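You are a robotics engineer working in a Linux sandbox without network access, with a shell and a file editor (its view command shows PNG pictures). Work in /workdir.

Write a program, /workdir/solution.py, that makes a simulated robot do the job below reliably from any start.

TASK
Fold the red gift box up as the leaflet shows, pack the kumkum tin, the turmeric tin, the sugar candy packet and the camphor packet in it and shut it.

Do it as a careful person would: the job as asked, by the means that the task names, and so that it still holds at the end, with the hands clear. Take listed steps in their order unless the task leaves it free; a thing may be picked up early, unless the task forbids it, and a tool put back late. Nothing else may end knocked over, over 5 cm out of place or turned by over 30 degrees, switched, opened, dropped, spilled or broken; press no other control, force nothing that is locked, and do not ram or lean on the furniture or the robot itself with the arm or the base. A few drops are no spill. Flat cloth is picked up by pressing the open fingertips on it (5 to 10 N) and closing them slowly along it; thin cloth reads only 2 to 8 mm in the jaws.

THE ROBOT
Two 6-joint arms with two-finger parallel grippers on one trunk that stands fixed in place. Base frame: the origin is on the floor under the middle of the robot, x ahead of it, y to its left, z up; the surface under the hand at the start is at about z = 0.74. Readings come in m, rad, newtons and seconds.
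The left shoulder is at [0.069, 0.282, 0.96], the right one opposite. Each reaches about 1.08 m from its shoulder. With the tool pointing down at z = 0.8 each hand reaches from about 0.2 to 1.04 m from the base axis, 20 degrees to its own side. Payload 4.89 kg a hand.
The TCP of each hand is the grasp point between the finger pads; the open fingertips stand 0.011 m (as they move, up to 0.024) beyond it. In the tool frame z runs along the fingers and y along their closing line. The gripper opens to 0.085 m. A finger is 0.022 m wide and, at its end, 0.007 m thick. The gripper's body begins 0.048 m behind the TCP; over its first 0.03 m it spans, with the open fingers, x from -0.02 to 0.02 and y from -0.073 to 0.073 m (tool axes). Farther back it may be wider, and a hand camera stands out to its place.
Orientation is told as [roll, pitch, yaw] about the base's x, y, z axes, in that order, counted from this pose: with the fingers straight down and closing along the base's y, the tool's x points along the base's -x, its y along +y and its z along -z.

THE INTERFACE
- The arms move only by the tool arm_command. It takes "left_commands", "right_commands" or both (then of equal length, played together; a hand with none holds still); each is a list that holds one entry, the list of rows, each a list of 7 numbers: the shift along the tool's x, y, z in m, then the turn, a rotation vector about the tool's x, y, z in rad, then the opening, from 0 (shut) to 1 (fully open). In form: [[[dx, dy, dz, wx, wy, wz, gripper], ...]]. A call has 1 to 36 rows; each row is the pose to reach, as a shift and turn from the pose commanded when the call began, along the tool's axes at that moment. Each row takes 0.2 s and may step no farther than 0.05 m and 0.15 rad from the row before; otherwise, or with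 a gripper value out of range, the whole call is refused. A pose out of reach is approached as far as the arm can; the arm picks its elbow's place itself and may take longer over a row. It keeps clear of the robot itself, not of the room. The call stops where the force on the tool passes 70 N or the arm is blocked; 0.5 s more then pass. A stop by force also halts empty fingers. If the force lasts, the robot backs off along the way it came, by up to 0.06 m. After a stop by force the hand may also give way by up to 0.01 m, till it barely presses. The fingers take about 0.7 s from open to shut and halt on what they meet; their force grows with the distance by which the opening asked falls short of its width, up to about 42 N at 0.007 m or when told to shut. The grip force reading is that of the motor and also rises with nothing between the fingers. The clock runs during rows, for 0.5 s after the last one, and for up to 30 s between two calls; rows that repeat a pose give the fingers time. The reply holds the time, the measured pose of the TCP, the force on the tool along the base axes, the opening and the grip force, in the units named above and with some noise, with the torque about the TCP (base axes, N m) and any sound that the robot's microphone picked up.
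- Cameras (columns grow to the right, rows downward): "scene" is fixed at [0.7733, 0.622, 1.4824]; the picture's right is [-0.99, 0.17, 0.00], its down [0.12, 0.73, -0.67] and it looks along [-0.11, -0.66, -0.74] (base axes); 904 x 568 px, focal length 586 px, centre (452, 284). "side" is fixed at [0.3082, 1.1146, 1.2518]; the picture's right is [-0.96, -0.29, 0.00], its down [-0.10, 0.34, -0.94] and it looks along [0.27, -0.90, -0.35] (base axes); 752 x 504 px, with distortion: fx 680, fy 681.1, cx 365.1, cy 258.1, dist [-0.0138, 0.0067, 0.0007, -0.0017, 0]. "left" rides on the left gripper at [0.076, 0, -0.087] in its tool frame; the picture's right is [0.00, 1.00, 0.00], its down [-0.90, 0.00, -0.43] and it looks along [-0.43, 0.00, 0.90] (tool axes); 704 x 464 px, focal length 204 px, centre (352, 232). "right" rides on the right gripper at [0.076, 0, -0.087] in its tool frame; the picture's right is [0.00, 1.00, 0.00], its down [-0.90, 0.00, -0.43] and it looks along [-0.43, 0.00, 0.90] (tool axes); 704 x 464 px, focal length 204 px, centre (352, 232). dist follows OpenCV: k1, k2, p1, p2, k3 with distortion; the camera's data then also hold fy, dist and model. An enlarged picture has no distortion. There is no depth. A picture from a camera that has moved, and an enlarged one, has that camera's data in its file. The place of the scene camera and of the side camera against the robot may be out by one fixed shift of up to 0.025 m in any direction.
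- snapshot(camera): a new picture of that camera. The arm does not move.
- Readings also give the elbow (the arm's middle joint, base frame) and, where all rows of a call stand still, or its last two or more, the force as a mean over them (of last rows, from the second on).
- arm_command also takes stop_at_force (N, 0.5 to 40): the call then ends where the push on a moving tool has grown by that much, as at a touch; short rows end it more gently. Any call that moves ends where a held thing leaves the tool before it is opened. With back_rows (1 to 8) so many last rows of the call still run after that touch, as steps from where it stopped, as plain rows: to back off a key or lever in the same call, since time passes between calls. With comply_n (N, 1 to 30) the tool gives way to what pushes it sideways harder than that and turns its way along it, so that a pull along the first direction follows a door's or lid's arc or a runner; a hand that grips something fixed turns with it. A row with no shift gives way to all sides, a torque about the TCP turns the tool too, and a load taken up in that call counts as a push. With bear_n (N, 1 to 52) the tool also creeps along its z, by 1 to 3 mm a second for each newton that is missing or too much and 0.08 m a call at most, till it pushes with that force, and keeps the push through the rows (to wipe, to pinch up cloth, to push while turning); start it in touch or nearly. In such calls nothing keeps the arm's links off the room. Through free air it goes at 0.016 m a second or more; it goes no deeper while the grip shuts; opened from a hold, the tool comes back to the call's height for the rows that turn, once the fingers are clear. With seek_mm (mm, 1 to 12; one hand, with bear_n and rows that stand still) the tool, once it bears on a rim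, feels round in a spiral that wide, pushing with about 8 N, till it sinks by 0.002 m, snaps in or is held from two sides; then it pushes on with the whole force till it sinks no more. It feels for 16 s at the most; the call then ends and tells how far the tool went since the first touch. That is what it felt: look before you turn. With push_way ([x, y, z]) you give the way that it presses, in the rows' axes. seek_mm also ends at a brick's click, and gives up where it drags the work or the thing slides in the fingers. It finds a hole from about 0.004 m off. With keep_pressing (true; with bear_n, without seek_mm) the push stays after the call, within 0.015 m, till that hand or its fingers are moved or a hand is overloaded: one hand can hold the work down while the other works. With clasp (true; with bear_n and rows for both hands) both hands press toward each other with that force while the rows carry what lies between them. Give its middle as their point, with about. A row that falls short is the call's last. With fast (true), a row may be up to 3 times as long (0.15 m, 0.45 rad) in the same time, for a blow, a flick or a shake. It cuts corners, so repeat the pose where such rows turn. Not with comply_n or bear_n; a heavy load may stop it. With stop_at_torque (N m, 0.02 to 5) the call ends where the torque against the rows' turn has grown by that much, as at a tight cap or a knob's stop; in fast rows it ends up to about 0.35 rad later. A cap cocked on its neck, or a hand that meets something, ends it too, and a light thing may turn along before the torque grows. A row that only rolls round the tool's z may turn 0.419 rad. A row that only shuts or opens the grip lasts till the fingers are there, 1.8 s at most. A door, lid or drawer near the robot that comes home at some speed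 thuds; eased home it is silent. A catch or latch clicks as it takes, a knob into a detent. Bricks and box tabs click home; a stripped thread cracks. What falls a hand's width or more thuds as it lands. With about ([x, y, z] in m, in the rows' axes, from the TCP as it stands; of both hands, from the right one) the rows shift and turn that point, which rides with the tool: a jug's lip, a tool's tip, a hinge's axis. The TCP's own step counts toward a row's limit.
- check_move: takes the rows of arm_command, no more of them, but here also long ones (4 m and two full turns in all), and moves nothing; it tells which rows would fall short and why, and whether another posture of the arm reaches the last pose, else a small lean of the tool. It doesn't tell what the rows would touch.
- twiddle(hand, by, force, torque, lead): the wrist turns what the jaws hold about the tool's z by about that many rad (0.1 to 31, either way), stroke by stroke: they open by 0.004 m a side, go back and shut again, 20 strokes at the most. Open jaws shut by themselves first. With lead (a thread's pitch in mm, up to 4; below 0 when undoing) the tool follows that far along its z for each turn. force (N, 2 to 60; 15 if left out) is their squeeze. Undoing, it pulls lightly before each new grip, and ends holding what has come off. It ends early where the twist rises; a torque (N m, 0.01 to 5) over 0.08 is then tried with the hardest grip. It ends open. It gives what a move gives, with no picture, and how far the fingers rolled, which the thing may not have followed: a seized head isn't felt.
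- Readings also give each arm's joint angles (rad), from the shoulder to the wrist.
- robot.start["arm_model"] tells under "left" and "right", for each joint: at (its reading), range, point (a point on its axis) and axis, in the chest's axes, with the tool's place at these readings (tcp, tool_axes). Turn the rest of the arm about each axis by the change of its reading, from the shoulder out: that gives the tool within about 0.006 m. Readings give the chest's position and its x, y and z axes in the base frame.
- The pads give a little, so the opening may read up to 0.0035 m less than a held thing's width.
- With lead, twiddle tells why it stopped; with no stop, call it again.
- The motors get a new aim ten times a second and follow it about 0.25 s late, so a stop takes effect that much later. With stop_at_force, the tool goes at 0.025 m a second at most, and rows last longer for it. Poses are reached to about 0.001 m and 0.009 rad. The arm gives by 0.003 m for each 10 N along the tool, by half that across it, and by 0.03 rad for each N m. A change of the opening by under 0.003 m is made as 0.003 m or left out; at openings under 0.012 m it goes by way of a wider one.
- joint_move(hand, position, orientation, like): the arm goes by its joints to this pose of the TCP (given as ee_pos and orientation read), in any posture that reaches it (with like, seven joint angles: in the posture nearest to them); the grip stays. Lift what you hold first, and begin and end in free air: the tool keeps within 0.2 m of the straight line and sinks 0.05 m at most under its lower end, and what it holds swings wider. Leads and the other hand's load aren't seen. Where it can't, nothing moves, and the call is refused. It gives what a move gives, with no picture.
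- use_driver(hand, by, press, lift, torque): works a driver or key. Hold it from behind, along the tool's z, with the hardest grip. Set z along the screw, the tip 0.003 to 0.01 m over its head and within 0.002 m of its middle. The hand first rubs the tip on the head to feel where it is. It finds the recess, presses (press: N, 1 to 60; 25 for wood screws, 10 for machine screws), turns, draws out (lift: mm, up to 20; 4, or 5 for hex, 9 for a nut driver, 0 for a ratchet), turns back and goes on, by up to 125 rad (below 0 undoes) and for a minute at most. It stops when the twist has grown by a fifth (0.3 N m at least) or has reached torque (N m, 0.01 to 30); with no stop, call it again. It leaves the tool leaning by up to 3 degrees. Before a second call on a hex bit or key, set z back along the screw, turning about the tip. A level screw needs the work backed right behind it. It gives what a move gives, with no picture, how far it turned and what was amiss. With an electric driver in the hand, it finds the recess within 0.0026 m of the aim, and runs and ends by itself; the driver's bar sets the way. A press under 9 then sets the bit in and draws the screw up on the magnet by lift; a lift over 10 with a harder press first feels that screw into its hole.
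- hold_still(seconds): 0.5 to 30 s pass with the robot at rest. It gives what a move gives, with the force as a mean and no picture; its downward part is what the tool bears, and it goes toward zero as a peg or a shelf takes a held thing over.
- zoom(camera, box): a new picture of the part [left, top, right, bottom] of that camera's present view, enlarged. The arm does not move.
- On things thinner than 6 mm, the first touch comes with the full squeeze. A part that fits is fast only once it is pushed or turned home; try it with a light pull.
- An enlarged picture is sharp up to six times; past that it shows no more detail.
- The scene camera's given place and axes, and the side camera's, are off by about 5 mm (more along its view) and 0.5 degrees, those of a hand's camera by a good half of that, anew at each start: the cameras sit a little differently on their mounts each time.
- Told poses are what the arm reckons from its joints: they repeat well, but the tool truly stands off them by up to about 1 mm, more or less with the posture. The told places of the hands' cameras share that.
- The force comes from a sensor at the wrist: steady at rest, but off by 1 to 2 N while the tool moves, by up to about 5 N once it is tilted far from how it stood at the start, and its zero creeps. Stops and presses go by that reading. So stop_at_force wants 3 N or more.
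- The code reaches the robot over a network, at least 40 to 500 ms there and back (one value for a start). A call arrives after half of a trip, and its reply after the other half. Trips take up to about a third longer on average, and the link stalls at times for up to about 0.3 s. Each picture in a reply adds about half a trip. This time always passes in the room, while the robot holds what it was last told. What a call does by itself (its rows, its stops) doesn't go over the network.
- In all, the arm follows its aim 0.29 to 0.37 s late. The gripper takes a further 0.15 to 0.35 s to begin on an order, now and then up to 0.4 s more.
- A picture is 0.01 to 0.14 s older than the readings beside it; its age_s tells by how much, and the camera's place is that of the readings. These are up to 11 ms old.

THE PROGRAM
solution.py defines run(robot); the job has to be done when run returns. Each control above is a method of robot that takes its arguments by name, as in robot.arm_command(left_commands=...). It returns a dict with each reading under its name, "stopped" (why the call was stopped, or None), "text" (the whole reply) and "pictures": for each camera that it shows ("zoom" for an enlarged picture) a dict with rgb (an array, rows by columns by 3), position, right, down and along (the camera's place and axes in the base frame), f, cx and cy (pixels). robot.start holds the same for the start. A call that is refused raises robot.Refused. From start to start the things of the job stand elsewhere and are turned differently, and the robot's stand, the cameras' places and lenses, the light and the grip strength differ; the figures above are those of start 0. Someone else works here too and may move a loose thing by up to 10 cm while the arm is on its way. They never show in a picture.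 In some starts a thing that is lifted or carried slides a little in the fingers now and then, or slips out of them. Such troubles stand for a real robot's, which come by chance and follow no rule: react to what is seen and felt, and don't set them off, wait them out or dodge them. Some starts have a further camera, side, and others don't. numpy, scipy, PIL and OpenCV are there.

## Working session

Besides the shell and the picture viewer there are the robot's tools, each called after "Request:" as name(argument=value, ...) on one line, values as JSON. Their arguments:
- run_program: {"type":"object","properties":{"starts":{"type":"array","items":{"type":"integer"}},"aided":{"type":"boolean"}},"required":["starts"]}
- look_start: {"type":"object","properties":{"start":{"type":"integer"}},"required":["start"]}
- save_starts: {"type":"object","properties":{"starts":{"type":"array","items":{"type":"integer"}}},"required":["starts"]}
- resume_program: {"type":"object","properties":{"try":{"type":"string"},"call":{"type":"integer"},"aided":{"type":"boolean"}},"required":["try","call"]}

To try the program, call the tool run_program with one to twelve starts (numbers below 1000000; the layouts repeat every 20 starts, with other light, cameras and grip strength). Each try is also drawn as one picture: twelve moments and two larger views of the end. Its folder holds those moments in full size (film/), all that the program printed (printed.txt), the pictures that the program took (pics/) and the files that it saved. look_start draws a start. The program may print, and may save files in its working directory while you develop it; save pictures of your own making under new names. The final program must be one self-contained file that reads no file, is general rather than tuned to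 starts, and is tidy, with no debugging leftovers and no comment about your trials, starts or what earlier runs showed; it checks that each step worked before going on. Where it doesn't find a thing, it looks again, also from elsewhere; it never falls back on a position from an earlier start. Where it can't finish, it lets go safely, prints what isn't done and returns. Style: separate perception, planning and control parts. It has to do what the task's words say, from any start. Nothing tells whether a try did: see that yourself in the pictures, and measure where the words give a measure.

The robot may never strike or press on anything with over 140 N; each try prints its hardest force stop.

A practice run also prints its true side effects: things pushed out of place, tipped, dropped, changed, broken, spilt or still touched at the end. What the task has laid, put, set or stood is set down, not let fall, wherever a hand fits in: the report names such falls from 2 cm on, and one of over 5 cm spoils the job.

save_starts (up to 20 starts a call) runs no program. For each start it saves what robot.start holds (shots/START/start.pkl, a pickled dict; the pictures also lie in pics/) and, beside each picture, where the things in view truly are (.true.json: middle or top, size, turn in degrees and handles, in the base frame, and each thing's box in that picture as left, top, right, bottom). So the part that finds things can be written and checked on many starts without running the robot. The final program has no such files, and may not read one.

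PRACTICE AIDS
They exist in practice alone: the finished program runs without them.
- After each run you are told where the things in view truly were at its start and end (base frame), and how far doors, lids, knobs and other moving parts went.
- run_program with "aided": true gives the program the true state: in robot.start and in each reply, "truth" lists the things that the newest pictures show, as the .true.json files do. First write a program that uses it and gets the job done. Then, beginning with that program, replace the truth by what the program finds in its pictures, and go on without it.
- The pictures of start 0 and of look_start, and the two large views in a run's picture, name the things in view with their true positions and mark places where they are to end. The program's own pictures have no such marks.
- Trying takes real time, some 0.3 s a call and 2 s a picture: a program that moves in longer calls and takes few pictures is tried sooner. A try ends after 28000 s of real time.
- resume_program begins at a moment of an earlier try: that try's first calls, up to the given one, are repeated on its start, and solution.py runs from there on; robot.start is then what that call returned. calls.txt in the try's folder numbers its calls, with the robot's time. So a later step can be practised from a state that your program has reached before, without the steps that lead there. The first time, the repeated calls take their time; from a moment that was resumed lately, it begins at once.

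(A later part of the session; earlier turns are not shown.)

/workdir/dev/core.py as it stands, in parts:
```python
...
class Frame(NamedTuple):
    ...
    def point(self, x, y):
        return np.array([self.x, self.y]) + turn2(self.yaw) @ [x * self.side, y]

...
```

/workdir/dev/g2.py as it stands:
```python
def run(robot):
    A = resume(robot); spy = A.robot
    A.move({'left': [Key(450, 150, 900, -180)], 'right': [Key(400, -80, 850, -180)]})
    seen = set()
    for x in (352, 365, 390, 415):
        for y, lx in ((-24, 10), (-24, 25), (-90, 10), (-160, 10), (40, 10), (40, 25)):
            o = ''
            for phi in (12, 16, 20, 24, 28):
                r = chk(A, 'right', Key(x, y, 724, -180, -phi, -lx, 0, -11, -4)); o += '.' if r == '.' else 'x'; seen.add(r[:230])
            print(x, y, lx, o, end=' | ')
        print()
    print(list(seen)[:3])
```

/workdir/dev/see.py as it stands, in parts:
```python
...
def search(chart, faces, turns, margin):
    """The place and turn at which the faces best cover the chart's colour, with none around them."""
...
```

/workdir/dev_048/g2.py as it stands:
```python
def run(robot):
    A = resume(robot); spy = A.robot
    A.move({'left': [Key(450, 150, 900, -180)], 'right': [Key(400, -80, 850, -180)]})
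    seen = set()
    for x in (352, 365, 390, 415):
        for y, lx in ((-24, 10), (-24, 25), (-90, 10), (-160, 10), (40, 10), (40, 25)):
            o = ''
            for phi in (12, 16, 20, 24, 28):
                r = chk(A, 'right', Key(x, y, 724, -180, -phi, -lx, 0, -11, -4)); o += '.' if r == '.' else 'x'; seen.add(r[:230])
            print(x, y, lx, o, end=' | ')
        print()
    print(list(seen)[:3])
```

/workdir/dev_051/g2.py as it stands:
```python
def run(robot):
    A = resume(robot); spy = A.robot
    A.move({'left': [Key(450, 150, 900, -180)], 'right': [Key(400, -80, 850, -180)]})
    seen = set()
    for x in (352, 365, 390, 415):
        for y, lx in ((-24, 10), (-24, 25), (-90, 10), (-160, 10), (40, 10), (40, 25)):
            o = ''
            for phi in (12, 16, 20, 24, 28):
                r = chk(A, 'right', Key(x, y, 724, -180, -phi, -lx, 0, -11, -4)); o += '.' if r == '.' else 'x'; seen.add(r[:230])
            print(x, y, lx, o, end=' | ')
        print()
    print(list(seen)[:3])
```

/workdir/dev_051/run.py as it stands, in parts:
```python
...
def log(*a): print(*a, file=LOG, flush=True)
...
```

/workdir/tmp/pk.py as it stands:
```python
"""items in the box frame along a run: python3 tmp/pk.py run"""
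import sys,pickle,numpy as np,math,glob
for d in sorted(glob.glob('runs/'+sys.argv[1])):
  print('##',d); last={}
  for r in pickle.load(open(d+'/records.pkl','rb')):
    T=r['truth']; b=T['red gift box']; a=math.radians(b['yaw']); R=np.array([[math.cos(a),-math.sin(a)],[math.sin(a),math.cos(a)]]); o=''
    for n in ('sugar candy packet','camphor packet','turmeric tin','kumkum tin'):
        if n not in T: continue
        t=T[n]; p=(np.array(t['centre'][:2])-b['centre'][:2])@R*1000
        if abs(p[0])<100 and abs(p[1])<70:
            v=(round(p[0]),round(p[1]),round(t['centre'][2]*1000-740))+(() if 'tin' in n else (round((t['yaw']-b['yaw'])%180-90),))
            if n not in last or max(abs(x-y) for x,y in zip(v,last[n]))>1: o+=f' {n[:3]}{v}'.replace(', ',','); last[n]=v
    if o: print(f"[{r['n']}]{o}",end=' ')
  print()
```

Request:
run_program(starts=[70,61,62], aided=true)

```text
start 70: the program ran to its end; ended at 493 s after 233 calls; force stops 1, the hardest at 70 N; side effects: none; picture: runs/057_start70/film.png
truly, at the start (base frame, m): red gift box middle [0.66, 0.077, 0.741], turned -152.0 degrees; kumkum tin middle [0.749, 0.295, 0.752], turned -158.0 degrees; red gift box inside top [0.662, 0.074, 0.743], turned -152.0 degrees; turmeric tin middle [0.639, 0.334, 0.752], turned 95.0 degrees; sugar candy packet middle [0.713, -0.246, 0.752], turned 35.0 degrees; camphor packet middle [0.584, -0.184, 0.751], turned -28.0 degrees; red gift box front wall middle [0.62, 0.151, 0.741], turned to 0.0 degrees (shut 90.0, open 0.0); red gift box left front ear middle [0.722, 0.204, 0.741], turned to -0.0 degrees (shut 90.0, open 0.0); red gift box right front ear middle [0.52, 0.095, 0.741], turned to -0.0 degrees (shut 90.0, open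 0.0); red gift box right lid wing middle [0.65, -0.119, 0.741], turned to 0.0 degrees (shut 90.0, open 0.0); red gift box tuck flap middle [0.777, -0.138, 0.741], turned to -0.0 degrees (shut 90.0, open 0.0); red gift box lid middle [0.74, -0.069, 0.741], turned to -0.0 degrees (shut 90.0, open 0.0); red gift box right back ear middle [0.599, -0.05, 0.741], turned to 0.0 degrees (shut 90.0, open 0.0); red gift box left outer wall middle [0.767, 0.135, 0.741], turned to -0.0 degrees (shut 90.0, open 0.0); red gift box right outer wall middle [0.554, 0.019, 0.741], turned to -0.0 degrees (shut 90.0, open 0.0); red gift box left wall top middle [0.794, 0.149, 0.741], turned to 0.0 degrees (shut 90.0, open 0.0)
truly, at the end (base frame, m): red gift box middle [0.567, 0.036, 0.741], turned -89.0 degrees; kumkum tin middle [0.77, 0.36, 0.752], turned -143.0 degrees; red gift box inside top [0.571, 0.036, 0.743], turned -89.0 degrees; turmeric tin middle [0.635, 0.375, 0.752], turned 98.0 degrees; sugar candy packet middle [0.74, -0.33, 0.752], turned 0.0 degrees; camphor packet middle [0.544, -0.33, 0.751], turned 0.0 degrees; red gift box right lid wing middle [0.627, -0.065, 0.853], turned to 0.0 degrees (shut 90.0, open 0.0); red gift box right inner wall middle [0.571, -0.146, 0.742], turned to -0.0 degrees (shut 90.0, open 0.0); red gift box right front ear middle [0.538, -0.056, 0.767], turned to 86.5 degrees (shut 90.0, open 0.0); red gift box right wall top middle [0.57, -0.116, 0.742], turned to -0.0 degrees (shut 90.0, open 0.0); red gift box left lid wing middle [0.623, 0.139, 0.853], turned to 0.0 degrees (shut 90.0, open 0.0); red gift box right outer wall middle [0.57, -0.085, 0.742], turned to 0.6 degrees (shut 90.0, open 0.0); red gift box right back ear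 middle [0.601, -0.054, 0.768], turned to 88.3 degrees (shut 90.0, open 0.0); red gift box left inner wall middle [0.565, 0.173, 0.785], turned to 68.5 degrees (shut 90.0, open 0.0); red gift box tuck flap middle [0.625, 0.037, 0.93], turned to 0.7 degrees (shut 90.0, open 0.0); red gift box lid middle [0.625, 0.037, 0.851], turned to 0.1 degrees (shut 90.0, open 0.0)
truly, parts that move: red gift box front wall turns from 90 (shut) to 0 (open) degrees: 0 at the start, 0 to 157.9 on the way, 91 at the end; red gift box left front ear turns from 90 (shut) to 0 (open) degrees: -0 at the start, -68.6 to 156.8 on the way, 86.7 at the end; red gift box right front ear turns from 90 (shut) to 0 (open) degrees: -0 at the start, -68.6 to 157.2 on the way, 86.5 at the end; red gift box right lid wing turns from 90 (shut) to 0 (open) degrees: 0 at the start, 0 to 0.2 on the way, 0 at the end; red gift box tuck flap turns from 90 (shut) to 0 (open) degrees: -0 at the start, -0 to 3.6 on the way, 0.7 at the end; red gift box lid turns from 90 (shut) to 0 (open) degrees: -0 at the start, -8.8 to 11.1 on the way, 0.1 at the end; red gift box right back ear turns from 90 (shut) to 0 (open) degrees: 0 at the start, -70.9 to 157.3 on the way, 88.3 at the end; red gift box left outer wall turns from 90 (shut) to 0 (open) degrees: -0 at the start, -0.2 to 90.3 on the way, 15.1 at the end
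Trying to fold and lock the left side: the tabs didn't click.
Trying to fold and lock the left side: the blank's edge isn't where it was seen.
Trying to fold and lock the left side: the blank's edge isn't where it was seen.
Trying to fold and lock the left side: the blank's edge isn't where it was seen.
FAILED 7 fold and lock the left side

start 61: the program ran to its end; ended at 719 s after 390 calls; force stops 0; side effects: none; picture: runs/057_start61/film.png
truly, at the start (base frame, m): red gift box middle [0.602, -0.115, 0.741], turned -29.0 degrees; kumkum tin middle [0.464, 0.101, 0.752], turned 82.0 degrees; red gift box inside top [0.604, -0.112, 0.743], turned -29.0 degrees; turmeric tin middle [0.549, 0.193, 0.752], turned -101.0 degrees; sugar candy packet middle [0.689, -0.398, 0.752], turned -158.0 degrees; camphor packet middle [0.511, -0.415, 0.751], turned 54.0 degrees; red gift box left lid wing middle [0.594, 0.081, 0.741], turned to 0.0 degrees (shut 90.0, open 0.0); red gift box right front ear middle [0.662, -0.244, 0.741], turned to -0.0 degrees (shut 90.0, open 0.0); red gift box left back ear middle [0.542, 0.013, 0.741], turned to 0.0 degrees (shut 90.0, open 0.0); red gift box front wall middle [0.561, -0.189, 0.741], turned to 0.0 degrees (shut 90.0, open 0.0); red gift box lid middle [0.683, 0.03, 0.741], turned to -0.0 degrees (shut 90.0, open 0.0); red gift box tuck flap middle [0.721, 0.099, 0.741], turned to -0.0 degrees (shut 90.0, open 0.0); red gift box right outer wall middle [0.707, -0.174, 0.741], turned to -0.0 degrees (shut 90.0, open 0.0); red gift box right wall top middle [0.734, -0.189, 0.741], turned to 0.0 degrees (shut 90.0, open 0.0); red gift box left inner wall middle [0.443, -0.027, 0.741], turned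 to 0.0 degrees (shut 90.0, open 0.0); red gift box left wall top middle [0.469, -0.041, 0.741], turned to 0.0 degrees (shut 90.0, open 0.0)
truly, at the end (base frame, m): red gift box middle [0.533, 0.002, 0.741], turned -90.0 degrees; kumkum tin middle [0.511, 0.008, 0.755], turned 130.0 degrees; red gift box inside top [0.537, 0.002, 0.743], turned -90.0 degrees; turmeric tin middle [0.559, 0.009, 0.755], turned -68.0 degrees; sugar candy packet middle [0.528, -0.051, 0.755], turned -179.0 degrees; camphor packet middle [0.526, 0.058, 0.754], turned 2.0 degrees; red gift box right wall top middle [0.533, -0.089, 0.797], turned to 89.6 degrees (shut 90.0, open 0.0); red gift box left wall top middle [0.533, 0.092, 0.796], turned to 92.0 degrees (shut 90.0, open 0.0); red gift box right front ear middle [0.501, -0.089, 0.768], turned to 89.5 degrees (shut 90.0, open 0.0); red gift box left front ear middle [0.501, 0.092, 0.768], turned to 89.5 degrees (shut 90.0, open 0.0); red gift box right outer wall middle [0.533, -0.092, 0.769], turned to 89.5 degrees (shut 90.0, open 0.0); red gift box right lid wing middle [0.533, -0.08, 0.775], turned to 90.6 degrees (shut 90.0, open 0.0); red gift box left outer wall middle [0.533, 0.095, 0.769], turned to 89.5 degrees (shut 90.0, open 0.0); red gift box left lid wing middle [0.533, 0.084, 0.775], turned to 89.0 degrees (shut 90.0, open 0.0); red gift box right inner wall middle [0.533, -0.085, 0.77], turned to 89.7 degrees (shut 90.0, open 0.0); red gift box left inner wall middle [0.533, 0.088, 0.769], turned to 87.2 degrees (shut 90.0, open 0.0)
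truly, parts that move: red gift box left lid wing turns from 90 (shut) to 0 (open) degrees: 0 at the start, 0 to 155.2 on the way, 89 at the end; red gift box right front ear turns from 90 (shut) to 0 (open) degrees: -0 at the start, -70.1 to 156.1 on the way, 89.5 at the end; red gift box left back ear turns from 90 (shut) to 0 (open) degrees: 0 at the start, -70.2 to 153.5 on the way, 89.5 at the end; red gift box front wall turns from 90 (shut) to 0 (open) degrees: 0 at the start, -0.2 to 158.3 on the way, 89.4 at the end; red gift box lid turns from 90 (shut) to 0 (open) degrees: -0 at the start, -8.5 to 90.5 on the way, 90.5 at the end; red gift box tuck flap turns from 90 (shut) to 0 (open) degrees: -0 at the start, -0 to 118.2 on the way, 89.1 at the end; red gift box right outer wall turns from 90 (shut) to 0 (open) degrees: -0 at the start, -0 to 90.4 on the way, 89.5 at the end; red gift box right wall top turns from 90 (shut) to 0 (open) degrees: 0 at the start, 0 to 98.7 on the way, 89.6 at the end
Trying to pack the kumkum tin: stopped in row 5 (left hand): the held thing left the tool; the commanded pose is now the measured one.
DONE {'li': 87.2} [('sug', [53, -5], 15, 0), ('cam', [-56, -7], 14, 0), ('kum', [-6, -22], 15, 0), ('tur', [-7, 26], 15, 0)]

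start 62: the program ran to its end; ended at 646 s after 332 calls; force stops 1, the hardest at 70 N; side effects: none; picture: runs/057_start62/film.png
truly, at the start (base frame, m): red gift box middle [0.53, 0.026, 0.741], turned -107.0 degrees; kumkum tin middle [0.506, 0.32, 0.752], turned -39.0 degrees; red gift box inside top [0.534, 0.024, 0.743], turned -107.0 degrees; turmeric tin middle [0.809, 0.156, 0.752], turned 91.0 degrees; sugar candy packet middle [0.582, -0.348, 0.752], turned 104.0 degrees; camphor packet middle [0.655, -0.213, 0.751], turned 29.0 degrees; red gift box left front ear middle [0.484, 0.159, 0.741], turned to -0.0 degrees (shut 90.0, open 0.0); red gift box left wall top middle [0.574, 0.171, 0.741], turned to 0.0 degrees (shut 90.0, open 0.0); red gift box left inner wall middle [0.582, 0.2, 0.741], turned to 0.0 degrees (shut 90.0, open 0.0); red gift box left outer wall middle [0.565, 0.142, 0.741], turned to -0.0 degrees (shut 90.0, open 0.0); red gift box left back ear middle [0.642, 0.112, 0.741], turned to 0.0 degrees (shut 90.0, open 0.0); red gift box front wall middle [0.45, 0.049, 0.741], turned to 0.0 degrees (shut 90.0, open 0.0); red gift box back wall middle [0.611, 0.002, 0.741], turned to -0.0 degrees (shut 90.0, open 0.0); red gift box left lid wing middle [0.72, 0.076, 0.741], turned to 0.0 degrees (shut 90.0, open 0.0); red gift box right lid wing middle [0.662, -0.12, 0.741], turned to 0.0 degrees (shut 90.0, open 0.0); red gift box lid middle [0.69, -0.022, 0.741], turned to -0.0 degrees (shut 90.0, open 0.0)
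truly, at the end (base frame, m): red gift box middle [0.525, 0.037, 0.741], turned -90.0 degrees; kumkum tin middle [0.501, 0.042, 0.755], turned -25.0 degrees; red gift box inside top [0.529, 0.037, 0.743], turned -90.0 degrees; turmeric tin middle [0.547, 0.043, 0.755], turned 129.0 degrees; sugar candy packet middle [0.522, -0.013, 0.755], turned 180.0 degrees; camphor packet middle [0.516, 0.093, 0.754], turned 4.0 degrees; red gift box right wall top middle [0.525, -0.053, 0.796], turned to 90.7 degrees (shut 90.0, open 0.0); red gift box left wall top middle [0.524, 0.127, 0.796], turned to 93.0 degrees (shut 90.0, open 0.0); red gift box right front ear middle [0.493, -0.053, 0.768], turned to 89.5 degrees (shut 90.0, open 0.0); red gift box left front ear middle [0.492, 0.127, 0.768], turned to 89.5 degrees (shut 90.0, open 0.0); red gift box right outer wall middle [0.525, -0.057, 0.769], turned to 89.5 degrees (shut 90.0, open 0.0); red gift box left outer wall middle [0.524, 0.131, 0.769], turned to 89.5 degrees (shut 90.0, open 0.0); red gift box right lid wing middle [0.525, -0.045, 0.775], turned to 90.0 degrees (shut 90.0, open 0.0); red gift box left lid wing middle [0.524, 0.119, 0.775], turned to 90.5 degrees (shut 90.0, open 0.0); red gift box right inner wall middle [0.525, -0.049, 0.769], turned to 88.6 degrees (shut 90.0, open 0.0); red gift box left inner wall middle [0.524, 0.123, 0.769], turned to 86.2 degrees (shut 90.0, open 0.0)
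truly, parts that move: red gift box left front ear turns from 90 (shut) to 0 (open) degrees: -0 at the start, -68.2 to 155.1 on the way, 89.5 at the end; red gift box left wall top turns from 90 (shut) to 0 (open) degrees: 0 at the start, 0 to 99.1 on the way, 93 at the end; red gift box left inner wall turns from 90 (shut) to 0 (open) degrees: 0 at the start, 0 to 109.5 on the way, 86.2 at the end; red gift box left outer wall turns from 90 (shut) to 0 (open) degrees: -0 at the start, -0.2 to 90.4 on the way, 89.5 at the end; red gift box left back ear turns from 90 (shut) to 0 (open) degrees: 0 at the start, -70.3 to 156.7 on the way, 89.5 at the end; red gift box front wall turns from 90 (shut) to 0 (open) degrees: 0 at the start, 0 to 157.7 on the way, 89.5 at the end; red gift box back wall turns from 90 (shut) to 0 (open) degrees: -0 at the start, -0 to 160.1 on the way, 90.9 at the end; red gift box left lid wing turns from 90 (shut) to 0 (open) degrees: 0 at the start, 0 to 157.9 on the way, 90.5 at the end
DONE {'lt': 93.0, 'li': 86.2} [('sug', [50, -3], 15, 0), ('cam', [-56, -9], 14, 0), ('kum', [-5, -24], 15, 0), ('tur', [-6, 22], 15, 0)]
```

```bash
cd /workdir; grep -n "^== " runs/057_start70/log.txt; awk '/^== 7/{p=1} p' runs/057_start70/log.txt | cut -c1-200 | head -44; grep -h -B1 -A0 "limit" runs/057_start62/log.txt | cut -c1-250
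```

```text
1:== 0 find the things (call 0)
12:== 1 lay the blank out (call 9)
63:== 2 fold the front wall (call 67)
78:== 3 fold the back wall (call 84)
107:== 4 move the box off the edge (call 116)
116:== 5 fold the right ears (call 125)
134:== 6 fold the left ears (call 142)
155:== 7 fold and lock the left side (call 162)
== 7 fold and lock the left side (call 162)
  [163] move 337s l:[-217.2   16.2    8.1] e0.7 F[-0.9 -1.3  0.6] w43.9/0 red(567,39,741,-89,0) 
  [164] move 340s l:[-216.4   16.     1. ] e3.0 F[-1.3 -1.2  8.3] w44.5/1 
  [165] move 341s l:[-208.1   16.9    1.3] e3.3 F[-8.6  0.7  2.6] w43.9/1 
  [166] move 344s l:[-202.1   15.9   31.9] e1.4 F[-5.5 -0.9 -1. ] w43.9/0 lo=8 lt=9 li=8
  [167] move 345s l:[-204.5  -32.2    9. ] e0.3 F[-0.7 -3.  -1.7] w43.9/1 lo=9 lt=7 li=6
  [168] move 353s l:[-99.   -4.4  93.7] e0.5 F[-1.3 -1.4 -0.1] w52.8/0 lfe=89 lo=88 lt=4 li=3 b=90
  [169] move 356s l:[-71.6  -3.9  20.3] e1.5 F[-4.1 -1.5  4.6] w22.0/2 lo=90 lt=71 li=91 lbe=90
  [170] move 358s l:[-88.8  -4.   15.7] e3.3 F[-11.2  -0.6   5.9] w9.2/18 red(567,38,741,-89,0) lt=67 li=113
  [171] move 360s l:[-89.   -4.7  20.3] e3.8 F[ 3.  -0.2 -3.3] w9.6/19 red(567,39,744,-89,1) ro=2 lt=65 li=114
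  [172] move 365s l:[-88.   -3.9  65.3] e0.3 F[ 0.2 -1.7  0.5] w0.0/28 red(567,39,741,-89,0) lfe=87 lo=39 lt=41 li=78 lbe=85
  [173] move 367s l:[-87.6  -4.2  59.2] e8.2 F[-1.8 -4.2 21.3] w0.0/29 lo=37 lt=43 li=83 lbe=87
  [176] move 371s l:[-88.8  -4.9  90.1] e0.9 F[-0.7 -0.9 -0.5] w0.0/28 f=91 ro=1 lt=36 li=65 lbe=85
  [177] move 374s l:[-83.6  -4.   14.7] e0.8 F[ 1.1 -0.4  2.1] w36.8/0 lo=-0 lt=49 li=118 lbe=87
  [178] move 375s l:[-87.6  -4.2  14.5] e1.7 F[-4.2 -0.5  0.9] w3.6/34 lfe=92 lo=13 lt=56 li=114 lbe=92
  [179] move 378s l:[-89.2  -4.4  20.7] e3.3 F[  2.1   0.6 -10. ] w3.2/33 red(567,39,745,-89,2) lfe=90 lo=6 ro=2 lbe=90
  [180] move 383s l:[-87.9  -4.3  65. ] e0.3 F[-0.3 -0.7  0.6] w0.0/32 red(567,39,741,-89,0) lfe=87 lo=15 ro=1 li=69 lbe=85
  [181] move 385s l:[-88.1  -3.8  51.7] e0.8 F[ 0.3 -0.5  0.9] w0.0/31 lt=36
  [182] move 386s l:[-89.2  -3.7  90.1] e0.4 F[-0.8 -0.5 -1.7] w0.0/31 
SETBACK the tabs didn't click
  [183] move 389s l:[-89.8  -9.7 239.9] e1.2 F[-0.9 -0.9 -0.5] w0.0/31 
  [184] move 391s l:[-200.1  -45.6  240.3] e0.7 F[-0.2 -1.1  1. ] w0.0/31 
  [185] move 394s r:[200.1 -44.7 169. ] e1.1 F[-0.4 -0.2 -0.6] w0.0/32 red(566,39,741,-89,0) 
  [186] move 397s l:[-200.5  -45.3  170. ] e0.6 F[-0.8 -1.1 -0.1] w0.0/32 r:[200.  -44.7 168.9] e1.2 F[-0.1 -0.4 -0.2] w0.0/31 
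  [188] box 0.00 lr err [0.5 0.6] -0.3 lo=3(15) f=94(91) b=88(90) lid=2(0) (0.1s)
  [189] move 402s r:[ 66.  -19.   99.1] e1.2 F[-0.1 -0.3  0.5] w0.0/32 
  [190] move 403s l:[-200.6  -45.2  169.9] e0.6 F[-0.3 -1.2  0.3] w0.0/31 
  [191] box 0.00 l err [ 1.4 -0.2] 0.0 f=94(91) b=88(90) lid=3(0) (0.0s)
  [192] move 405s r:[48.5 -5.  10.7] e0.6 F[-0.7  0.   0.5] w0.0/31 
  [193] move 407s r:[48.3 -5.   2.8] e8.4 F[ 1.4 -4.9 19.8] w0.0/29 
  [194] move 411s l:[-217.    14.9    8.7] e1.4 F[-0.4 -1.2  0.9] w43.6/0 
  [195] move 413s l:[-216.5   16.5    1.1] e3.1 F[-0.4 -2.3  8.2] w43.9/1 
  [196] move 415s l:[-205.2   16.6    1.2] e0.8 F[-2.4 -1.4  2.9] w43.6/0 red(567,39,741,-89,0) 
  [197] move 416s l:[-204.6   16.3    0.9] e0.5 F[-2.4 -0.3  3.6] w43.6/0 
  [198] move 417s l:[-204.8   16.     1. ] e0.4 F[-2.  -0.1  2.8] w43.9/0 
SETBACK the blank's edge isn't where it was seen
  [199] move 421s l:[-207.8   16.1  240.6] e0.6 F[-1.  -1.3 -0.4] w43.6/0 
  [200] move 424s l:[-199.9  -44.6  239.6] e0.6 F[-0.  -0.9  0.7] w0.0/31 
  [201] move 428s r:[200.7 -44.4 169.7] e1.0 F[-0.  -0.4 -0.5] w0.0/32 red(567,38,741,-89,0) 
  [202] move 430s l:[-199.8  -44.2  169.7] e0.9 F[-0.3 -0.2 -0.1] w0.0/31 r:[200.5 -44.4 169.7] e0.9 F[-0.  -0.3 -0.3] w0.0/32 
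  [204] box 0.00 lr err [0.7 0. ] -0.1 lo=4(15) f=94(91) b=88(90) lid=2(0) (0.1s)
  [205] move 434s r:[ 64.8 -19.4 100.9] e1.2 F[-0.7 -1.   0.7] w0.0/31 
  [206] move 436s l:[-199.3  -45.3  169.6] e0.9 F[ 0.2 -1.1 -0.2] w0.0/31 
  [207] box 0.00 l err [ 1.7 -0.9] 0.3 f=94(91) b=88(89) lid=3(0) (0.0s)
```

```bash
cd /workdir; awk '/^--- 17[0-5] /{p=1} /^--- 176 /{p=0} p' runs/057_start70/texts.txt | grep -v "joint\|elbow\|chest\|orientation\|torque" | cut -c1-220 | sed -n 1,70p; echo; for r in runs/05[1357]_start*; do grep -l "limit" $r/texts.txt >/dev/null 2>&1 && awk -v r=$r '/^--- /{n=$2} /limit/{print r, n, substr($0,1,150)}' $r/texts.txt; done; sed -n 135,154p runs/057_start70/log.txt | cut -c1-170
```

```text
--- 170 arm_command
time_s: 358.2
left_ee_pos: [0.5577, 0.1281, 0.7785]
left_force: [-0.8, 11.2, 5.9]
left_grip_width: 0.0092
left_gripper_force: 18.5
right_ee_pos: [0.5644, -0.0024, 0.768]
right_force: [-1.1, -1.8, 19.4]
right_grip_width: 0.0
right_gripper_force: 29.1
stops so far: 1, the hardest at 70 N
--- 171 arm_command
time_s: 360.5
left_ee_pos: [0.557, 0.1282, 0.7831]
left_force: [-0.2, -3.0, -3.3]
left_grip_width: 0.0096
left_gripper_force: 19.1
right_ee_pos: [0.5642, -0.0018, 0.7689]
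right_force: [-2.1, -1.4, 22.1]
right_grip_width: 0.0
right_gripper_force: 29.1
stops so far: 1, the hardest at 70 N
--- 172 arm_command
time_s: 365.2
left_ee_pos: [0.5576, 0.1274, 0.8281]
left_force: [-1.7, -0.2, 0.5]
left_grip_width: 0.0
left_gripper_force: 28.5
right_ee_pos: [0.564, -0.0015, 0.7679]
right_force: [-2.0, 0.0, 20.0]
right_grip_width: 0.0
right_gripper_force: 29.3
stops so far: 1, the hardest at 70 N
--- 173 arm_command
time_s: 367.2
left_ee_pos: [0.5574, 0.127, 0.822]
left_force: [-4.2, 1.6, 21.3]
left_mean force: [-4.24, 1.78, 21.28]
left_grip_width: 0.0
left_gripper_force: 29.0
right_ee_pos: [0.564, -0.0015, 0.7679]
right_force: [-0.7, 0.3, 19.1]
right_mean force: [-0.76, 0.26, 18.96]
right_grip_width: 0.0
right_gripper_force: 28.7
stops so far: 1, the hardest at 70 N
--- 174 arm_command
time_s: 368.9
left_ee_pos: [0.557, 0.1282, 0.8526]
left_force: [-1.0, 0.5, -0.3]
left_grip_width: 0.0
left_gripper_force: 28.9
right_ee_pos: [0.5644, -0.0014, 0.7688]
right_force: [-0.3, 0.6, 2.4]
right_grip_width: 0.0
right_gripper_force: 31.4
stops so far: 1, the hardest at 70 N
stopped in row 1 (left hand): the held thing left the tool; the commanded pose is now the measured one
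--- 175 arm_command
time_s: 370.2
left_ee_pos: [0.5567, 0.1282, 0.8529]
left_force: [-0.8, 0.7, -0.4]
left_grip_width: 0.0
left_gripper_force: 28.2
right_ee_pos: [0.5642, -0.0013, 0.7679]
right_force: [-1.5, 2.8, 21.2]
right_grip_width: 0.0
right_gripper_force: 29.2
stops so far: 1, the hardest at 70 N

runs/051_start21 40 stopped in row 25 (left hand): the force on the tool passed its limit at 70 N (the readings are from after the stop); the commanded pose is now the me
runs/051_start27 78 stopped in row 4 (left hand): the force on the tool passed its limit at 70 N (the readings are from after the stop); the commanded pose is now the mea
runs/051_start39 156 stopped in row 5 (right hand): the force on the tool passed its limit at 70 N (the readings are from after the stop); the commanded pose is now the me
runs/053_start27 78 stopped in row 11 (left hand): the force on the tool passed its limit at 70 N (the readings are from after the stop); the commanded pose is now the me
runs/053_start55 77 stopped in row 5 (left hand): the force on the tool passed its limit at 70 N (the readings are from after the stop); the commanded pose is now the mea
runs/057_start62 64 stopped in row 6 (left hand): the force on the tool passed its limit at 70 N (the readings are from after the stop); the commanded pose is now the mea
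runs/057_start70 76 stopped in row 6 (left hand): the force on the tool passed its limit at 70 N (the readings are from after the stop); the commanded pose is now the mea
  [143] move 289s l:[-200.4  -43.3  170.1] e1.7 F[-0.7 -1.8 -0.1] w0.0/31 
  [144] move 293s r:[ 65.4 -18.7  99.4] e0.6 F[-0.7 -0.2  0.6] w0.0/32 
  [145] move 294s l:[-200.4  -43.5  169.9] e1.5 F[-0.  -2.4 -0.4] w0.0/32 
  [146] box 0.00 l err [ 0.6 -0.8] 0.5 f=94(86) b=86(86) lid=1(0) (0.0s)
  [147] move 298s r:[48.7 -5.  11.6] e0.9 F[-0.2 -0.2  0.3] w0.0/31 
  [148] move 300s r:[47.1 -4.7  3. ] e8.6 F[ 2.3 -4.4 19.5] w0.0/28 
  [149] move 303s l:[-118.1 -116.9   17.7] e1.1 F[-0.6 -0.1  0.2] w0.0/32 
  [150] move 305s l:[-121.2  -59.7   16. ] e1.0 F[-0.8 -2.2  0.6] w0.0/31 f=88 lfe=18
  [151] move 308s l:[-60.8 -30.4  16.8] e0.7 F[-1.6  0.   1.3] w0.0/32 red(567,39,741,-90,0) lfe=157
  [152] wait 310s l:[-60.9 -30.3  16.8] e0.9 F[-1.   0.1  1.7] w0.0/32 
  [153] move 311s l:[-175.   -28.7   30.1] e0.1 F[-0.6 -1.5  0.3] w0.0/31 f=87 lfe=87
  [154] move 314s l:[-118.2  116.4   17.1] e0.4 F[-0.4 -0.9  0. ] w0.0/32 
  [155] move 316s l:[-121.    59.6   16.4] e0.7 F[-0.3 -0.1  0.4] w0.0/32 lbe=24
  [156] move 318s l:[-60.   31.   16.4] e0.8 F[-2.2 -1.9  0. ] w0.0/31 lbe=154
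  [157] wait 320s l:[-60.1  30.8  16.3] e0.9 F[-1.8 -1.8  0.2] w0.0/31 
  [158] move 323s l:[-174.9   29.4   29.2] e1.0 F[-0.1 -1.1 -0.6] w0.0/32 lbe=85
  [159] move 327s l:[-174.4   90.2   35.6] e0.8 F[ 0.1 -0.9  0.8] w0.0/32 red(566,39,741,-89,0) b=92
  [160] move 330s l:[-173.8  -89.8   35.5] e1.3 F[-0.4 -1.1 -0.1] w0.0/32 f=92
  [161] move 333s l:[-199.3  -44.7  168.9] e1.4 F[-0.6 -1.3  0.1] w0.0/31 
  [162] box 0.00 l err [ 0.1 -0.6] -0.2 lfe=87(87) lbe=87(85) f=94(92) b=89(92) lid=5(0) (0.1s)
```

```bash
cd /workdir; cat > tmp/pin.py <<'E'
import re,glob,sys
# prints the pinch sequence of each side lock
for d in sorted(glob.glob('runs/'+sys.argv[1])):
    L=open(d+'/log.txt').read().split('\n'); st={}; step=None; out=[]
    for l in L:
        if l.startswith('== '):
            if out: print(d[5:], step, ' | '.join(out))
            step=int(l.split()[1]); out=[]; seen=0
        for k,v in re.findall(r' (\w+)=(-?\d+)(?= |$)',l): st[k]=int(v)
        if step in (7,8):
            h='lr'[step-7]
            m=re.search(h+r':\[ *(\S+) +(\S+) +(\S+?) *\] e\S+ F\[ *(\S+) +(\S+) +(\S+?) *\] w(\S+)',l)
            if 'SOUND' in l: out.append('C'*l.count('click'))
            if m and abs(float(m[1]))<92 and float(m[3])<70 and 'move' in l:
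                out.append(f"z{float(m[3]):.0f} w{m[7]} {st.get(h+'t')},{st.get(h+'i')}")
E
python3 tmp/pin.py '05[37]_start*' | cut -c1-200
```

```text
053_start27 7 z21 w24.0/2 99,58 | z20 w24.0/22 99,58 | z23 w10.5/18 69,110 | CC | z65 w0.0/19 80,99 | z59 w0.0/14 90,90
053_start27 8 z20 w24.0/3 99,59 | z20 w23.5/20 99,60 | z23 w9.2/16 71,110 | z65 w0.0/19 80,99 | CC | z59 w0.0/20 94,86
053_start40 7 z20 w24.8/2 99,58 | z18 w18.2/30 79,89 | z21 w9.2/32 70,110 | z64 w0.0/29 78,101 | CC | z59 w0.0/28 90,90
053_start40 8 z20 w24.4/2 99,59 | z19 w9.2/38 69,111 | z21 w9.2/38 69,111 | z66 w0.0/29 77,102 | CC | z60 w0.0/29 82,97
053_start42 7 z20 w24.3/1 99,59 | z19 w20.0/41 86,79 | z20 w9.1/42 69,111 | z65 w0.0/33 77,102 | CC | z59 w0.0/32 89,91
053_start42 8 z21 w24.0/3 99,58 | z19 w22.7/40 97,64 | z22 w9.6/28 71,109 | z65 w0.0/32 79,100 | CC | z59 w0.0/32 88,92
053_start43 7 z19 w24.4/1 98,60 | z17 w22.0/21 89,74 | z22 w9.2/22 71,109 | z65 w0.0/16 78,101 | CC | z60 w0.0/12 88,92
053_start43 8 z21 w23.1/0 98,60 | z17 w23.7/22 96,64 | z21 w9.6/22 72,108 | z64 w0.0/15 78,102 | CC | z59 w0.0/13 88,92
053_start50 7 z20 w23.9/5 99,59 | z19 w22.4/32 94,68 | z22 w9.7/16 71,110 | z66 w0.0/28 79,100 | CC | z59 w0.0/25 89,91
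053_start50 8 z21 w24.3/3 99,58 | z20 w23.9/30 99,59 | z23 w9.7/28 70,110 | z64 w0.0/27 78,101 | CC | z59 w0.0/25 94,87
053_start51 7 z20 w24.7/1 99,59 | z18 w22.9/20 95,66 | z22 w9.1/20 71,109 | z65 w0.0/15 79,100 | CC | z59 w0.0/10 87,92
053_start51 8 z20 w24.4/1 99,59 | z19 w23.7/19 99,61 | z22 w9.1/20 70,110 | CC | z65 w0.0/16 80,99 | z59 w0.0/10 92,89
053_start52 7 z21 w23.9/19 99,60 | z16 w9.3/21 71,110 | z19 w9.3/22 71,110 | z64 w0.0/16 75,104 | CC | z60 w0.0/12 88,92
053_start52 8 z20 w24.8/1 99,58 | z18 w23.6/22 98,62 | z21 w9.3/18 70,110 | CC | z64 w0.0/18 80,99 | z60 w0.0/12 89,91
053_start53 7 z22 w23.6/3 99,59 | z20 w24.0/25 99,59 | z24 w9.5/17 71,109 | CC | z65 w0.0/22 81,98 | z60 w0.0/17 90,91
053_start53 8 z22 w24.0/4 99,59 | z20 w23.6/24 99,60 | z23 w9.2/23 71,109 | z65 w0.0/19 79,100 | CC | z59 w0.0/17 92,88
053_start54 7 z22 w24.1/4 99,58 | z20 w23.4/35 99,59 | z24 w9.1/22 70,110 | CC | z65 w0.0/34 80,100 | z59 w0.0/32 93,88
053_start54 8 z22 w24.1/3 99,58 | z20 w24.1/36 99,59 | z23 w9.5/16 70,110 | CC | z65 w0.0/33 80,99 | z59 w0.0/32 88,91
053_start55 7 z22 w23.8/4 99,58 | z21 w22.3/42 96,65 | z22 w9.4/35 71,109 | z66 w0.0/33 78,101 | CC | z60 w0.0/33 85,94
053_start55 8 z21 w24.5/2 99,58 | z20 w22.3/40 95,66 | z22 w9.4/39 71,109 | z65 w0.0/34 77,102 | CC | z59 w0.0/33 91,90
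053_start56 7 z20 w24.0/2 99,59 | z20 w22.7/22 99,62 | z23 w9.2/22 70,110 | CC | z65 w0.0/18 80,99 | z59 w0.0/12 90,90
053_start56 8 z19 w24.3/2 98,60 | z17 w23.5/18 98,62 | z22 w9.7/19 71,109 | CC | z65 w0.0/18 80,99 | z58 w0.0/18 94,86
053_start57 7 z21 w23.9/3 99,58 | z19 w22.0/32 93,68 | z22 w9.2/32 71,109 | z65 w0.0/27 78,101 | CC | z59 w0.0/26 90,90
053_start57 8 z20 w24.4/2 99,58 | z20 w22.8/33 97,63 | z22 w9.2/35 71,109 | z65 w0.0/27 79,100 | CC | z59 w0.0/26 94,86
057_start61 7 z20 w24.3/2 99,59 | z18 w23.0/23 96,65 | z22 w9.3/18 71,109 | CC | z65 w0.0/21 80,99 | z59 w0.0/15 93,88
057_start61 8 z21 w24.0/20 99,59 | z16 w20.5/25 82,83 | z20 w9.6/24 69,111 | z64 w0.0/18 76,104 | CC | z59 w0.0/15 91,89
057_start62 7 z21 w24.4/4 99,58 | z19 w22.4/40 95,66 | z21 w9.6/17 71,110 | CC | z65 w0.0/35 80,99 | z59 w0.0/33 94,86
057_start62 8 z22 w24.1/4 99,58 | z20 w22.4/40 95,66 | z21 w9.2/21 72,109 | z64 w0.0/34 79,100 | CC | z59 w0.0/33 91,89
```

```bash
cd /workdir; cat > tmp/fb.py <<'E'
import re,glob,sys
for d in sorted(glob.glob('runs/'+sys.argv[1])):
    L=open(d+'/log.txt').read().split('\n'); st={}; step=None; out=[]; hist=[]
    for l in L:
        if l.startswith('== '):
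            step=int(l.split()[1])
            if step in (5,6,7): out.append(f"s{step}: {st.get('f')},{st.get('b')}")
            if step==7: out.append(f"pre-push {hist[-1]} seen {seen}")
        if ' move ' in l or ' wait ' in l:
            if step==6 and re.search(r'l:\[ *-17\d\.\d* +9\d|l:\[ *-17\d\.\d* +8\d',l): hist.append((st.get('f'),st.get('b')))
            for k,v in re.findall(r' (\w+)=(-?\d+)(?= |$)',l): st[k]=int(v)
        if ' box ' in l: seen=l[l.index('err'):l.index('err')+17]+' '.join(re.findall(r' [fb]=\S+',l))
    print(d[5:],' | '.join(out))
E
python3 tmp/fb.py '05[137]_start*'
```

```text
Traceback (most recent call last):
  File "/workdir/tmp/fb.py", line 12, in <module>
    if ' box ' in l: seen=l[l.index('err'):l.index('err')+17]+' '.join(re.findall(r' [fb]=\S+',l))
                            ~~~~~~~^^^^^^^
ValueError: substring not found
```

```bash
cd /workdir; sed -i "s/if ' box ' in l: seen/if '] box ' in l and 'err' in l: seen/" tmp/fb.py; python3 tmp/fb.py '05[137]_start*'
```

```text
051_start21 s5: 90,88 | s6: 86,86 | s7: 91,92 | pre-push (86, 86) seen err [-0.4 -1.1] 0 f=88(91)  b=84(92)
051_start24 s5: 90,90 | s6: 87,85 | s7: 90,92 | pre-push (87, 84) seen err [1.2 0.3] 0.3 f=89(90)  b=84(92)
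051_start25 s5: 81,93 | s6: 86,86 | s7: 91,92 | pre-push (86, 86) seen err [0.3 0.6] -0. f=92(91)  b=87(92)
051_start26 s5: 90,91 | s6: 86,85 | s7: 92,92 | pre-push (86, 86) seen err [-0.7 -1.7] - f=88(92)  b=84(92)
051_start27 s5: 90,92 | s6: 85,86 | s7: 87,92 | pre-push (86, 86) seen err [ 1.1 -1.6] 0 f=88(87)  b=85(92)
051_start28 s5: 90,92 | s6: 85,85 | s7: 90,92 | pre-push (86, 87) seen err [ 0.3 -0.8] - f=93(90)  b=88(92)
051_start29 s5: 90,91 | s6: 86,84 | s7: 92,92 | pre-push (87, 85) seen err [0.6 0.4] -0. f=87(92)  b=88(92)
051_start39 s5: 82,93 | s6: 86,86 | s7: 90,92 | pre-push (86, 84) seen err [-1.1 -0.4] 0 f=88(90)  b=88(92)
053_start27 s5: 90,91 | s6: 86,85 | s7: 88,92 | pre-push (85, 84) seen err [ 1.9 -2.2] 0 f=96(88)  b=84(92)
053_start40 s5: 90,92 | s6: 86,86 | s7: 91,92 | pre-push (86, 86) seen err [ 0.1 -2.3] 0 f=88(91)  b=85(92)
053_start42 s5: 81,93 | s6: 86,86 | s7: 89,92 | pre-push (86, 86) seen err [-0.5 -1.3] - f=96(89)  b=85(92)
053_start43 s5: 82,93 | s6: 86,86 | s7: 90,92 | pre-push (86, 85) seen err [0.2 0.9] -0. f=86(90)  b=88(92)
053_start50 s5: 90,92 | s6: 85,86 | s7: 90,92 | pre-push (86, 86) seen err [0.5 0. ] 0.1 f=87(90)  b=86(92)
053_start51 s5: 90,91 | s6: 88,86 | s7: 92,92 | pre-push (86, 85) seen err [-0.1 -0.3] 0 f=88(92)  b=87(92)
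053_start52 s5: 88,89 | s6: 87,86 | s7: 91,92 | pre-push (86, 86) seen err [ 0.3 -0.8] - f=89(91)  b=86(92)
053_start53 s5: 90,90 | s6: 88,87 | s7: 90,92 | pre-push (88, 87) seen err [1.2 0.3] 0.1 f=93(90)  b=88(92)
053_start54 s5: 81,93 | s6: 86,85 | s7: 92,92 | pre-push (87, 85) seen err [1.2 1. ] 0.1 f=85(92)  b=85(92)
053_start55 s5: 80,93 | s6: 87,85 | s7: 90,92 | pre-push (87, 85) seen err [0.2 0.7] -0. f=88(90)  b=86(91)
053_start56 s5: 81,94 | s6: 85,86 | s7: 89,92 | pre-push (87, 86) seen err [ 0.4 -1.6] 0 f=94(89)  b=85(92)
053_start57 s5: 90,91 | s6: 87,85 | s7: 92,91 | pre-push (87, 85) seen err [-0.2  0.4] - f=88(92)  b=85(91)
057_start61 s5: 90,90 | s6: 87,87 | s7: 91,92 | pre-push (86, 87) seen err [-0.2  0.2] 0 f=91(91)  b=87(92)
057_start62 s5: 81,93 | s6: 86,86 | s7: 91,92 | pre-push (87, 86) seen err [-0.1  0.8] - f=96(91)  b=89(92)
057_start70 s5: 90,93 | s6: 86,87 | s7: 92,92 | pre-push (87, 87) seen err [ 0.1 -0.6] - f=94(92)  b=89(92)
```

```bash
cd /workdir; python3 - <<'E'
from PIL import Image, ImageDraw
import glob
fs=['284','301','322','363','380','397','413']
W,H=440,290
im=Image.new('RGB',(W*3,H*3))
for i,n in enumerate(fs):
    a=Image.open(f'runs/056_start61/pics/{n}_zoom.png').convert('RGB'); a.thumbnail((W,H)); a=a.point(lambda v:min(255,int(255*(v/255)**.6))); ImageDraw.Draw(a).text((4,4),n,fill='cyan'); im.paste(a,((i%3)*W,(i//3)*H))
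im.save('tmp/m61.png')
E
python3 tmp/pk.py '057*' | cut -c1-250
```

```text
## runs/057_start61
[241] sug(22,-5,15,0) [257] sug(48,-7,15,-1) [273] cam(-28,-6,14,-1) [287] sug(50,-5,15,0) cam(-52,-6,14,0) [303] cam(-55,-7,14,3) tur(-7,26,15) [352] sug(53,-5,15,1) kum(-6,-22,15) 
## runs/057_start62
[216] sug(23,-3,15,0) [232] sug(49,-3,15,0) [248] cam(-28,-7,14,0) [264] cam(-53,-7,14,-1) [280] cam(-56,-8,14,3) tur(-6,22,15) [296] kum(-5,-23,15) 
## runs/057_start70
```

View /workdir/tmp/m61.png

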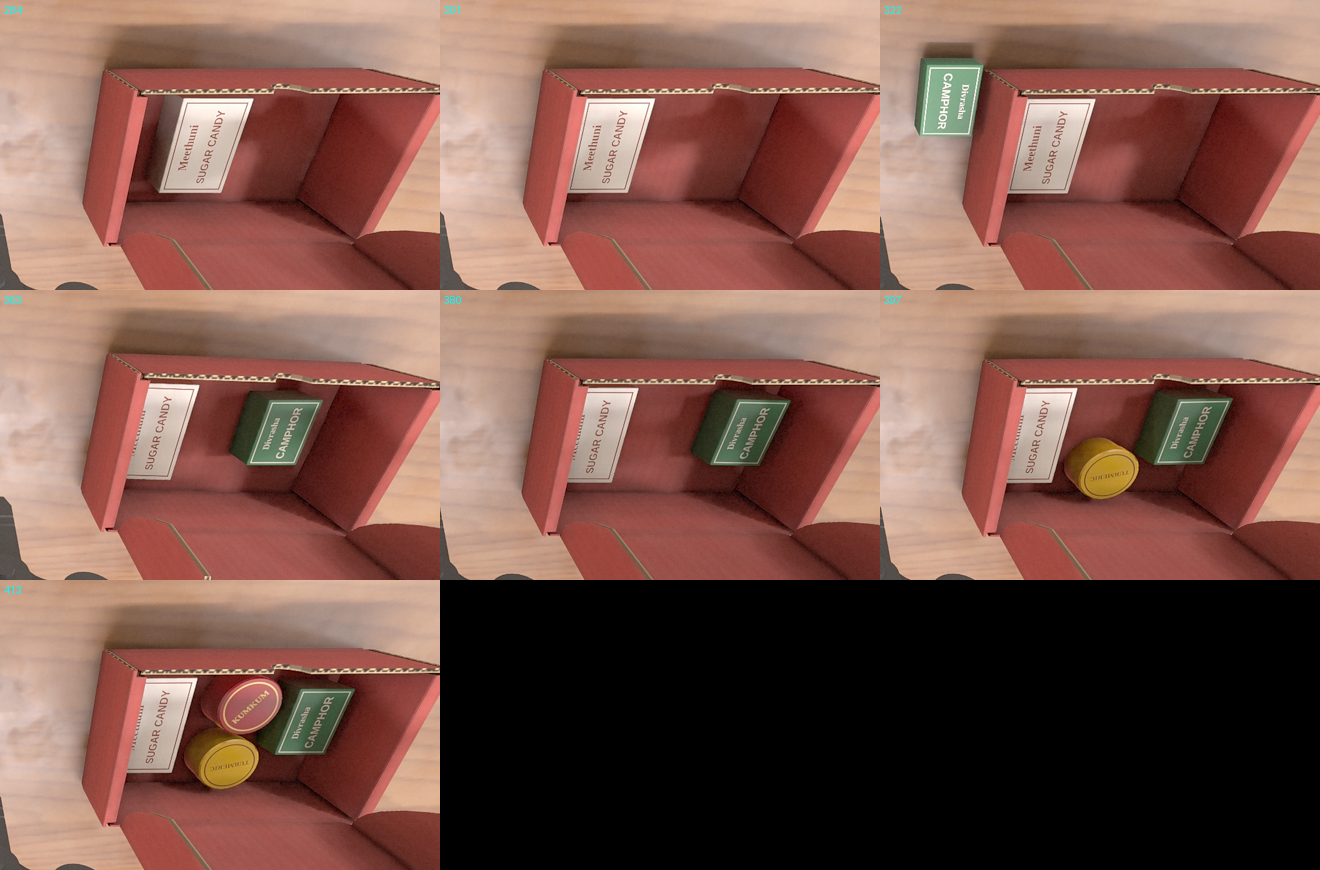

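```bash
cd /workdir; cat tmp/replay.py; cat tmp/g2.py; sed -n 1,60p tmp/gk.py
```

```text
"""replay recorded Eyes calls: python3 tmp/replay.py 'runs/046*' method[,method] [-v]"""
import sys,time,glob,pickle,json,os
for f in ('core','see','plan'): exec(open(f'/workdir/dev/{f}.py').read())
np.set_printoptions(precision=1,suppress=True,linewidth=200)
SH = {'front': 'f', 'back': 'b', 'lid': 'lid', 'flap': 'tuck'}
for _s in ('left', 'right'):
    for _k, _v in {'front ear': 'fe', 'back ear': 'be', 'outer': 'o', 'top': 't', 'inner': 'i', 'wing': 'w'}.items(): SH[f'{_s} {_k}'] = _s[0] + _v
IT={i.name:i for i in ITEMS}; _idx={}
def picture(d,tag):
    if d not in _idx: _idx[d]=[(f,json.load(open(f))) for f in sorted(glob.glob(d+'/pics/*.json')) if 'true' not in f]
    c=[(f,j) for f,j in _idx[d] if abs(j['f']-tag[1])<.5 and np.abs(np.array(j['position'])-tag[3]).max()<3e-4]
    for f,j in c:
        rgb=cv2.imread(f[:-4]+'png')[...,::-1]
        if int(rgb[::16,::16].sum())==tag[4]: return {**j,'rgb':np.ascontiguousarray(rgb),'file':f}
    raise KeyError(tag)
def args(d,r):
    out=[]
    for k,x in r['a']:
        if k=='views':
            V=[]
            for t in x: p=picture(d,t); v=View(t[0],p); v.rgb=p['rgb']; v.file=p['file']; V.append(v)
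            out.append(V)
        elif k=='table' or r['m']=='find_item' and isinstance(x,float): out.append(Table(*x) if k=='table' else Table(x,-690))
        else: out.append(IT[x] if k=='item' else {IT[n]:s for n,s in x.items()} if k=='packed' else x)
    return out
def overlay(v,faces,st,k=1.5):
    im=cv2.resize(v.rgb[...,::-1],None,fx=k,fy=k,interpolation=cv2.INTER_CUBIC)
    for f in faces(st,v.place).values(): cv2.polylines(im,[np.int32((v.project(f,st)*k+(k-1)/2)*16)],True,(255,255,0),1,cv2.LINE_AA,4)
    return im
def records(pat,methods):
    for d in sorted(glob.glob(pat)):
        if os.path.exists(d+'/records.pkl'):
            for r in pickle.load(open(d+'/records.pkl','rb')):
                if r['m'] in methods: yield d,r
def tstate(t): return {'x':t['centre'][0]*1000,'y':t['centre'][1]*1000,'yaw':t['yaw']}
def judge(d,r):
    a=args(d,r); E=Eyes(None); E.mounts=r['mounts']; E.share=0; t0=time.time(); o=getattr(E,r['m'].replace('table_edge','table'))(*a); dt=time.time()-t0
    tag=f"{d[5:]}[{r['n']}] {r['m']} {E.share:.2f} {getattr(E,'score',0):.2f}"
    if r['m'].startswith('table'): return 50,f'{tag} {o}'
    name=a[0].name if isinstance(a[0],Item) else 'red gift box'
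    if not o: return 99,f'{tag} {name[:3]} None'
    if name not in r['truth']: return 0,f'{tag} {name[:3]} {o}'
    t=tstate(r['truth'][name]); b=Frame(*tstate(r['truth']['red gift box']).values()); e=b.local(place_of(o))-b.local(place_of(t))
    dy=0 if name.endswith('tin') else wrap(o['yaw']-t['yaw'],180); bad=max(np.abs(e).max(),abs(dy)*(2 if name[0]=='r' else .5)); s=''
    if r['m']=='box':
        for n in (a[2] if len(a)>2 else ()): s+=f" {SH[n]}={o[n]:.0f}({r['ang'].get(SH[n],0):.0f})"; bad=max(bad,abs(o[n]-r['ang'].get(SH[n],0))/4)
        s=' '+''.join(v.hand[0] for v in a[1-1])+s
    return bad,f'{tag} {name[:3]} {e} {dy:.1f}{s} {dt:.1f}s'
if __name__=='__main__':
    from multiprocessing import Pool
    lim=float(sys.argv[3]) if len(sys.argv)>3 else 2.5; cv2.setNumThreads(1)
    R=list(records(sys.argv[1],sys.argv[2].split(',')))
    if len(sys.argv)>4: R=[(d,r) for d,r in R if eval(sys.argv[4])]
    with Pool(2) as p: res=p.starmap(judge,R)
    for bad,s in res:
        if bad>=lim: print(s)
    b=np.array([x[0] for x in res]); print(len(b),'cases; error quantiles',np.quantile(b,[.5,.9,.99]),'none',(b==99).sum())
from gk import *
SK=('floor','rfe','lfe','rbe','lbe','ro','lo')
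for b,lid in ((90,0),(91,4)):
  PN=geo.panels(**{**BOX,'b':b},lid=lid,rw=88,lw=88)
  print('##',b,lid)
  for it,(x,y,*_) in SLOTS.items():
   for side in (1,-1):
    g=17 if it.round else 11
    key=Key(x*side,y,g+CARD,-90,0,SLOTS[it].ly,it.width); over=key.moved(z=OVER_WALL-CARD); p=over.but(y=-40)
    print(it.name[:3],side,'in',path([p.but(x=230,z=key.z+32),p.but(x=160),p,over],PN,side,SK,item=it,grip=g),'down',path([over,key],PN,side,SK,item=it,grip=g),
      'out',path([key.but(w=it.width+4),key.but(w=it.width+4).drawn_up(85),PERCH],PN,side,SK))
  for side,x0,x1 in ((1,-5,26),(-1,5,35)):
    key=Key(x0,-2,15,-90,-9,-13,0,0,-11.5); e=key.but(x=x1)
    print('push',path([PERCH,key.but(y=key.y-18,z=90),key.moved(y=-5,z=20),key,e,e.moved(-9,-18,80),PERCH],PN,side,SK))
  for n,k in (('rim',HOLD_RIM),('wide',HOLD_RIM_WIDE),('mid',HOLD_MIDDLE)):
    print(n,path([PERCH,k.drawn_up(100-k.z),k],PN,1,SK+('rt','ri'),20))
import sys; sys.path.insert(0,'/workdir/dev')
import geo
for f in ('core','see','plan'): exec(open(f'/workdir/dev/{f}.py').read())
def cloud(k,side=1,item=None,grip=11):
    k=Frame(0,0,0,side).key(k).moved(z=-TABLE); R=k.axes(); P=np.array(k[:3])-R@[k.ox,k.oy,0]; pts=geo.hand(P,R,k.w)
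    if item: pts=np.vstack([pts,np.array([(x,y,z) for x in np.linspace(-.5,.5,9)*item.width for y in np.linspace(-.5,.5,15)*item.length for z in (-grip,item.height-grip)])+P])
    return pts
def path(keys,PN,side=1,skip=('floor',),below=12,n=8,**kw):
    o={}
    for a,b in zip(keys,keys[1:] or keys):
        for t in np.linspace(0,1,n):
            for name,v in geo.clear(cloud(Key(*(np.array(a)*(1-t)+np.array(b)*t)),side,**kw),PN,below,skip).items():
                if name!='table': o[name]=min(o.get(name,99),v)
    return o
BOX=dict(f=90,b=90,rfe=90,lfe=90,rbe=90,lbe=90,ro=90,lo=90,rt=90,lt=90,ri=90,li=90)
```

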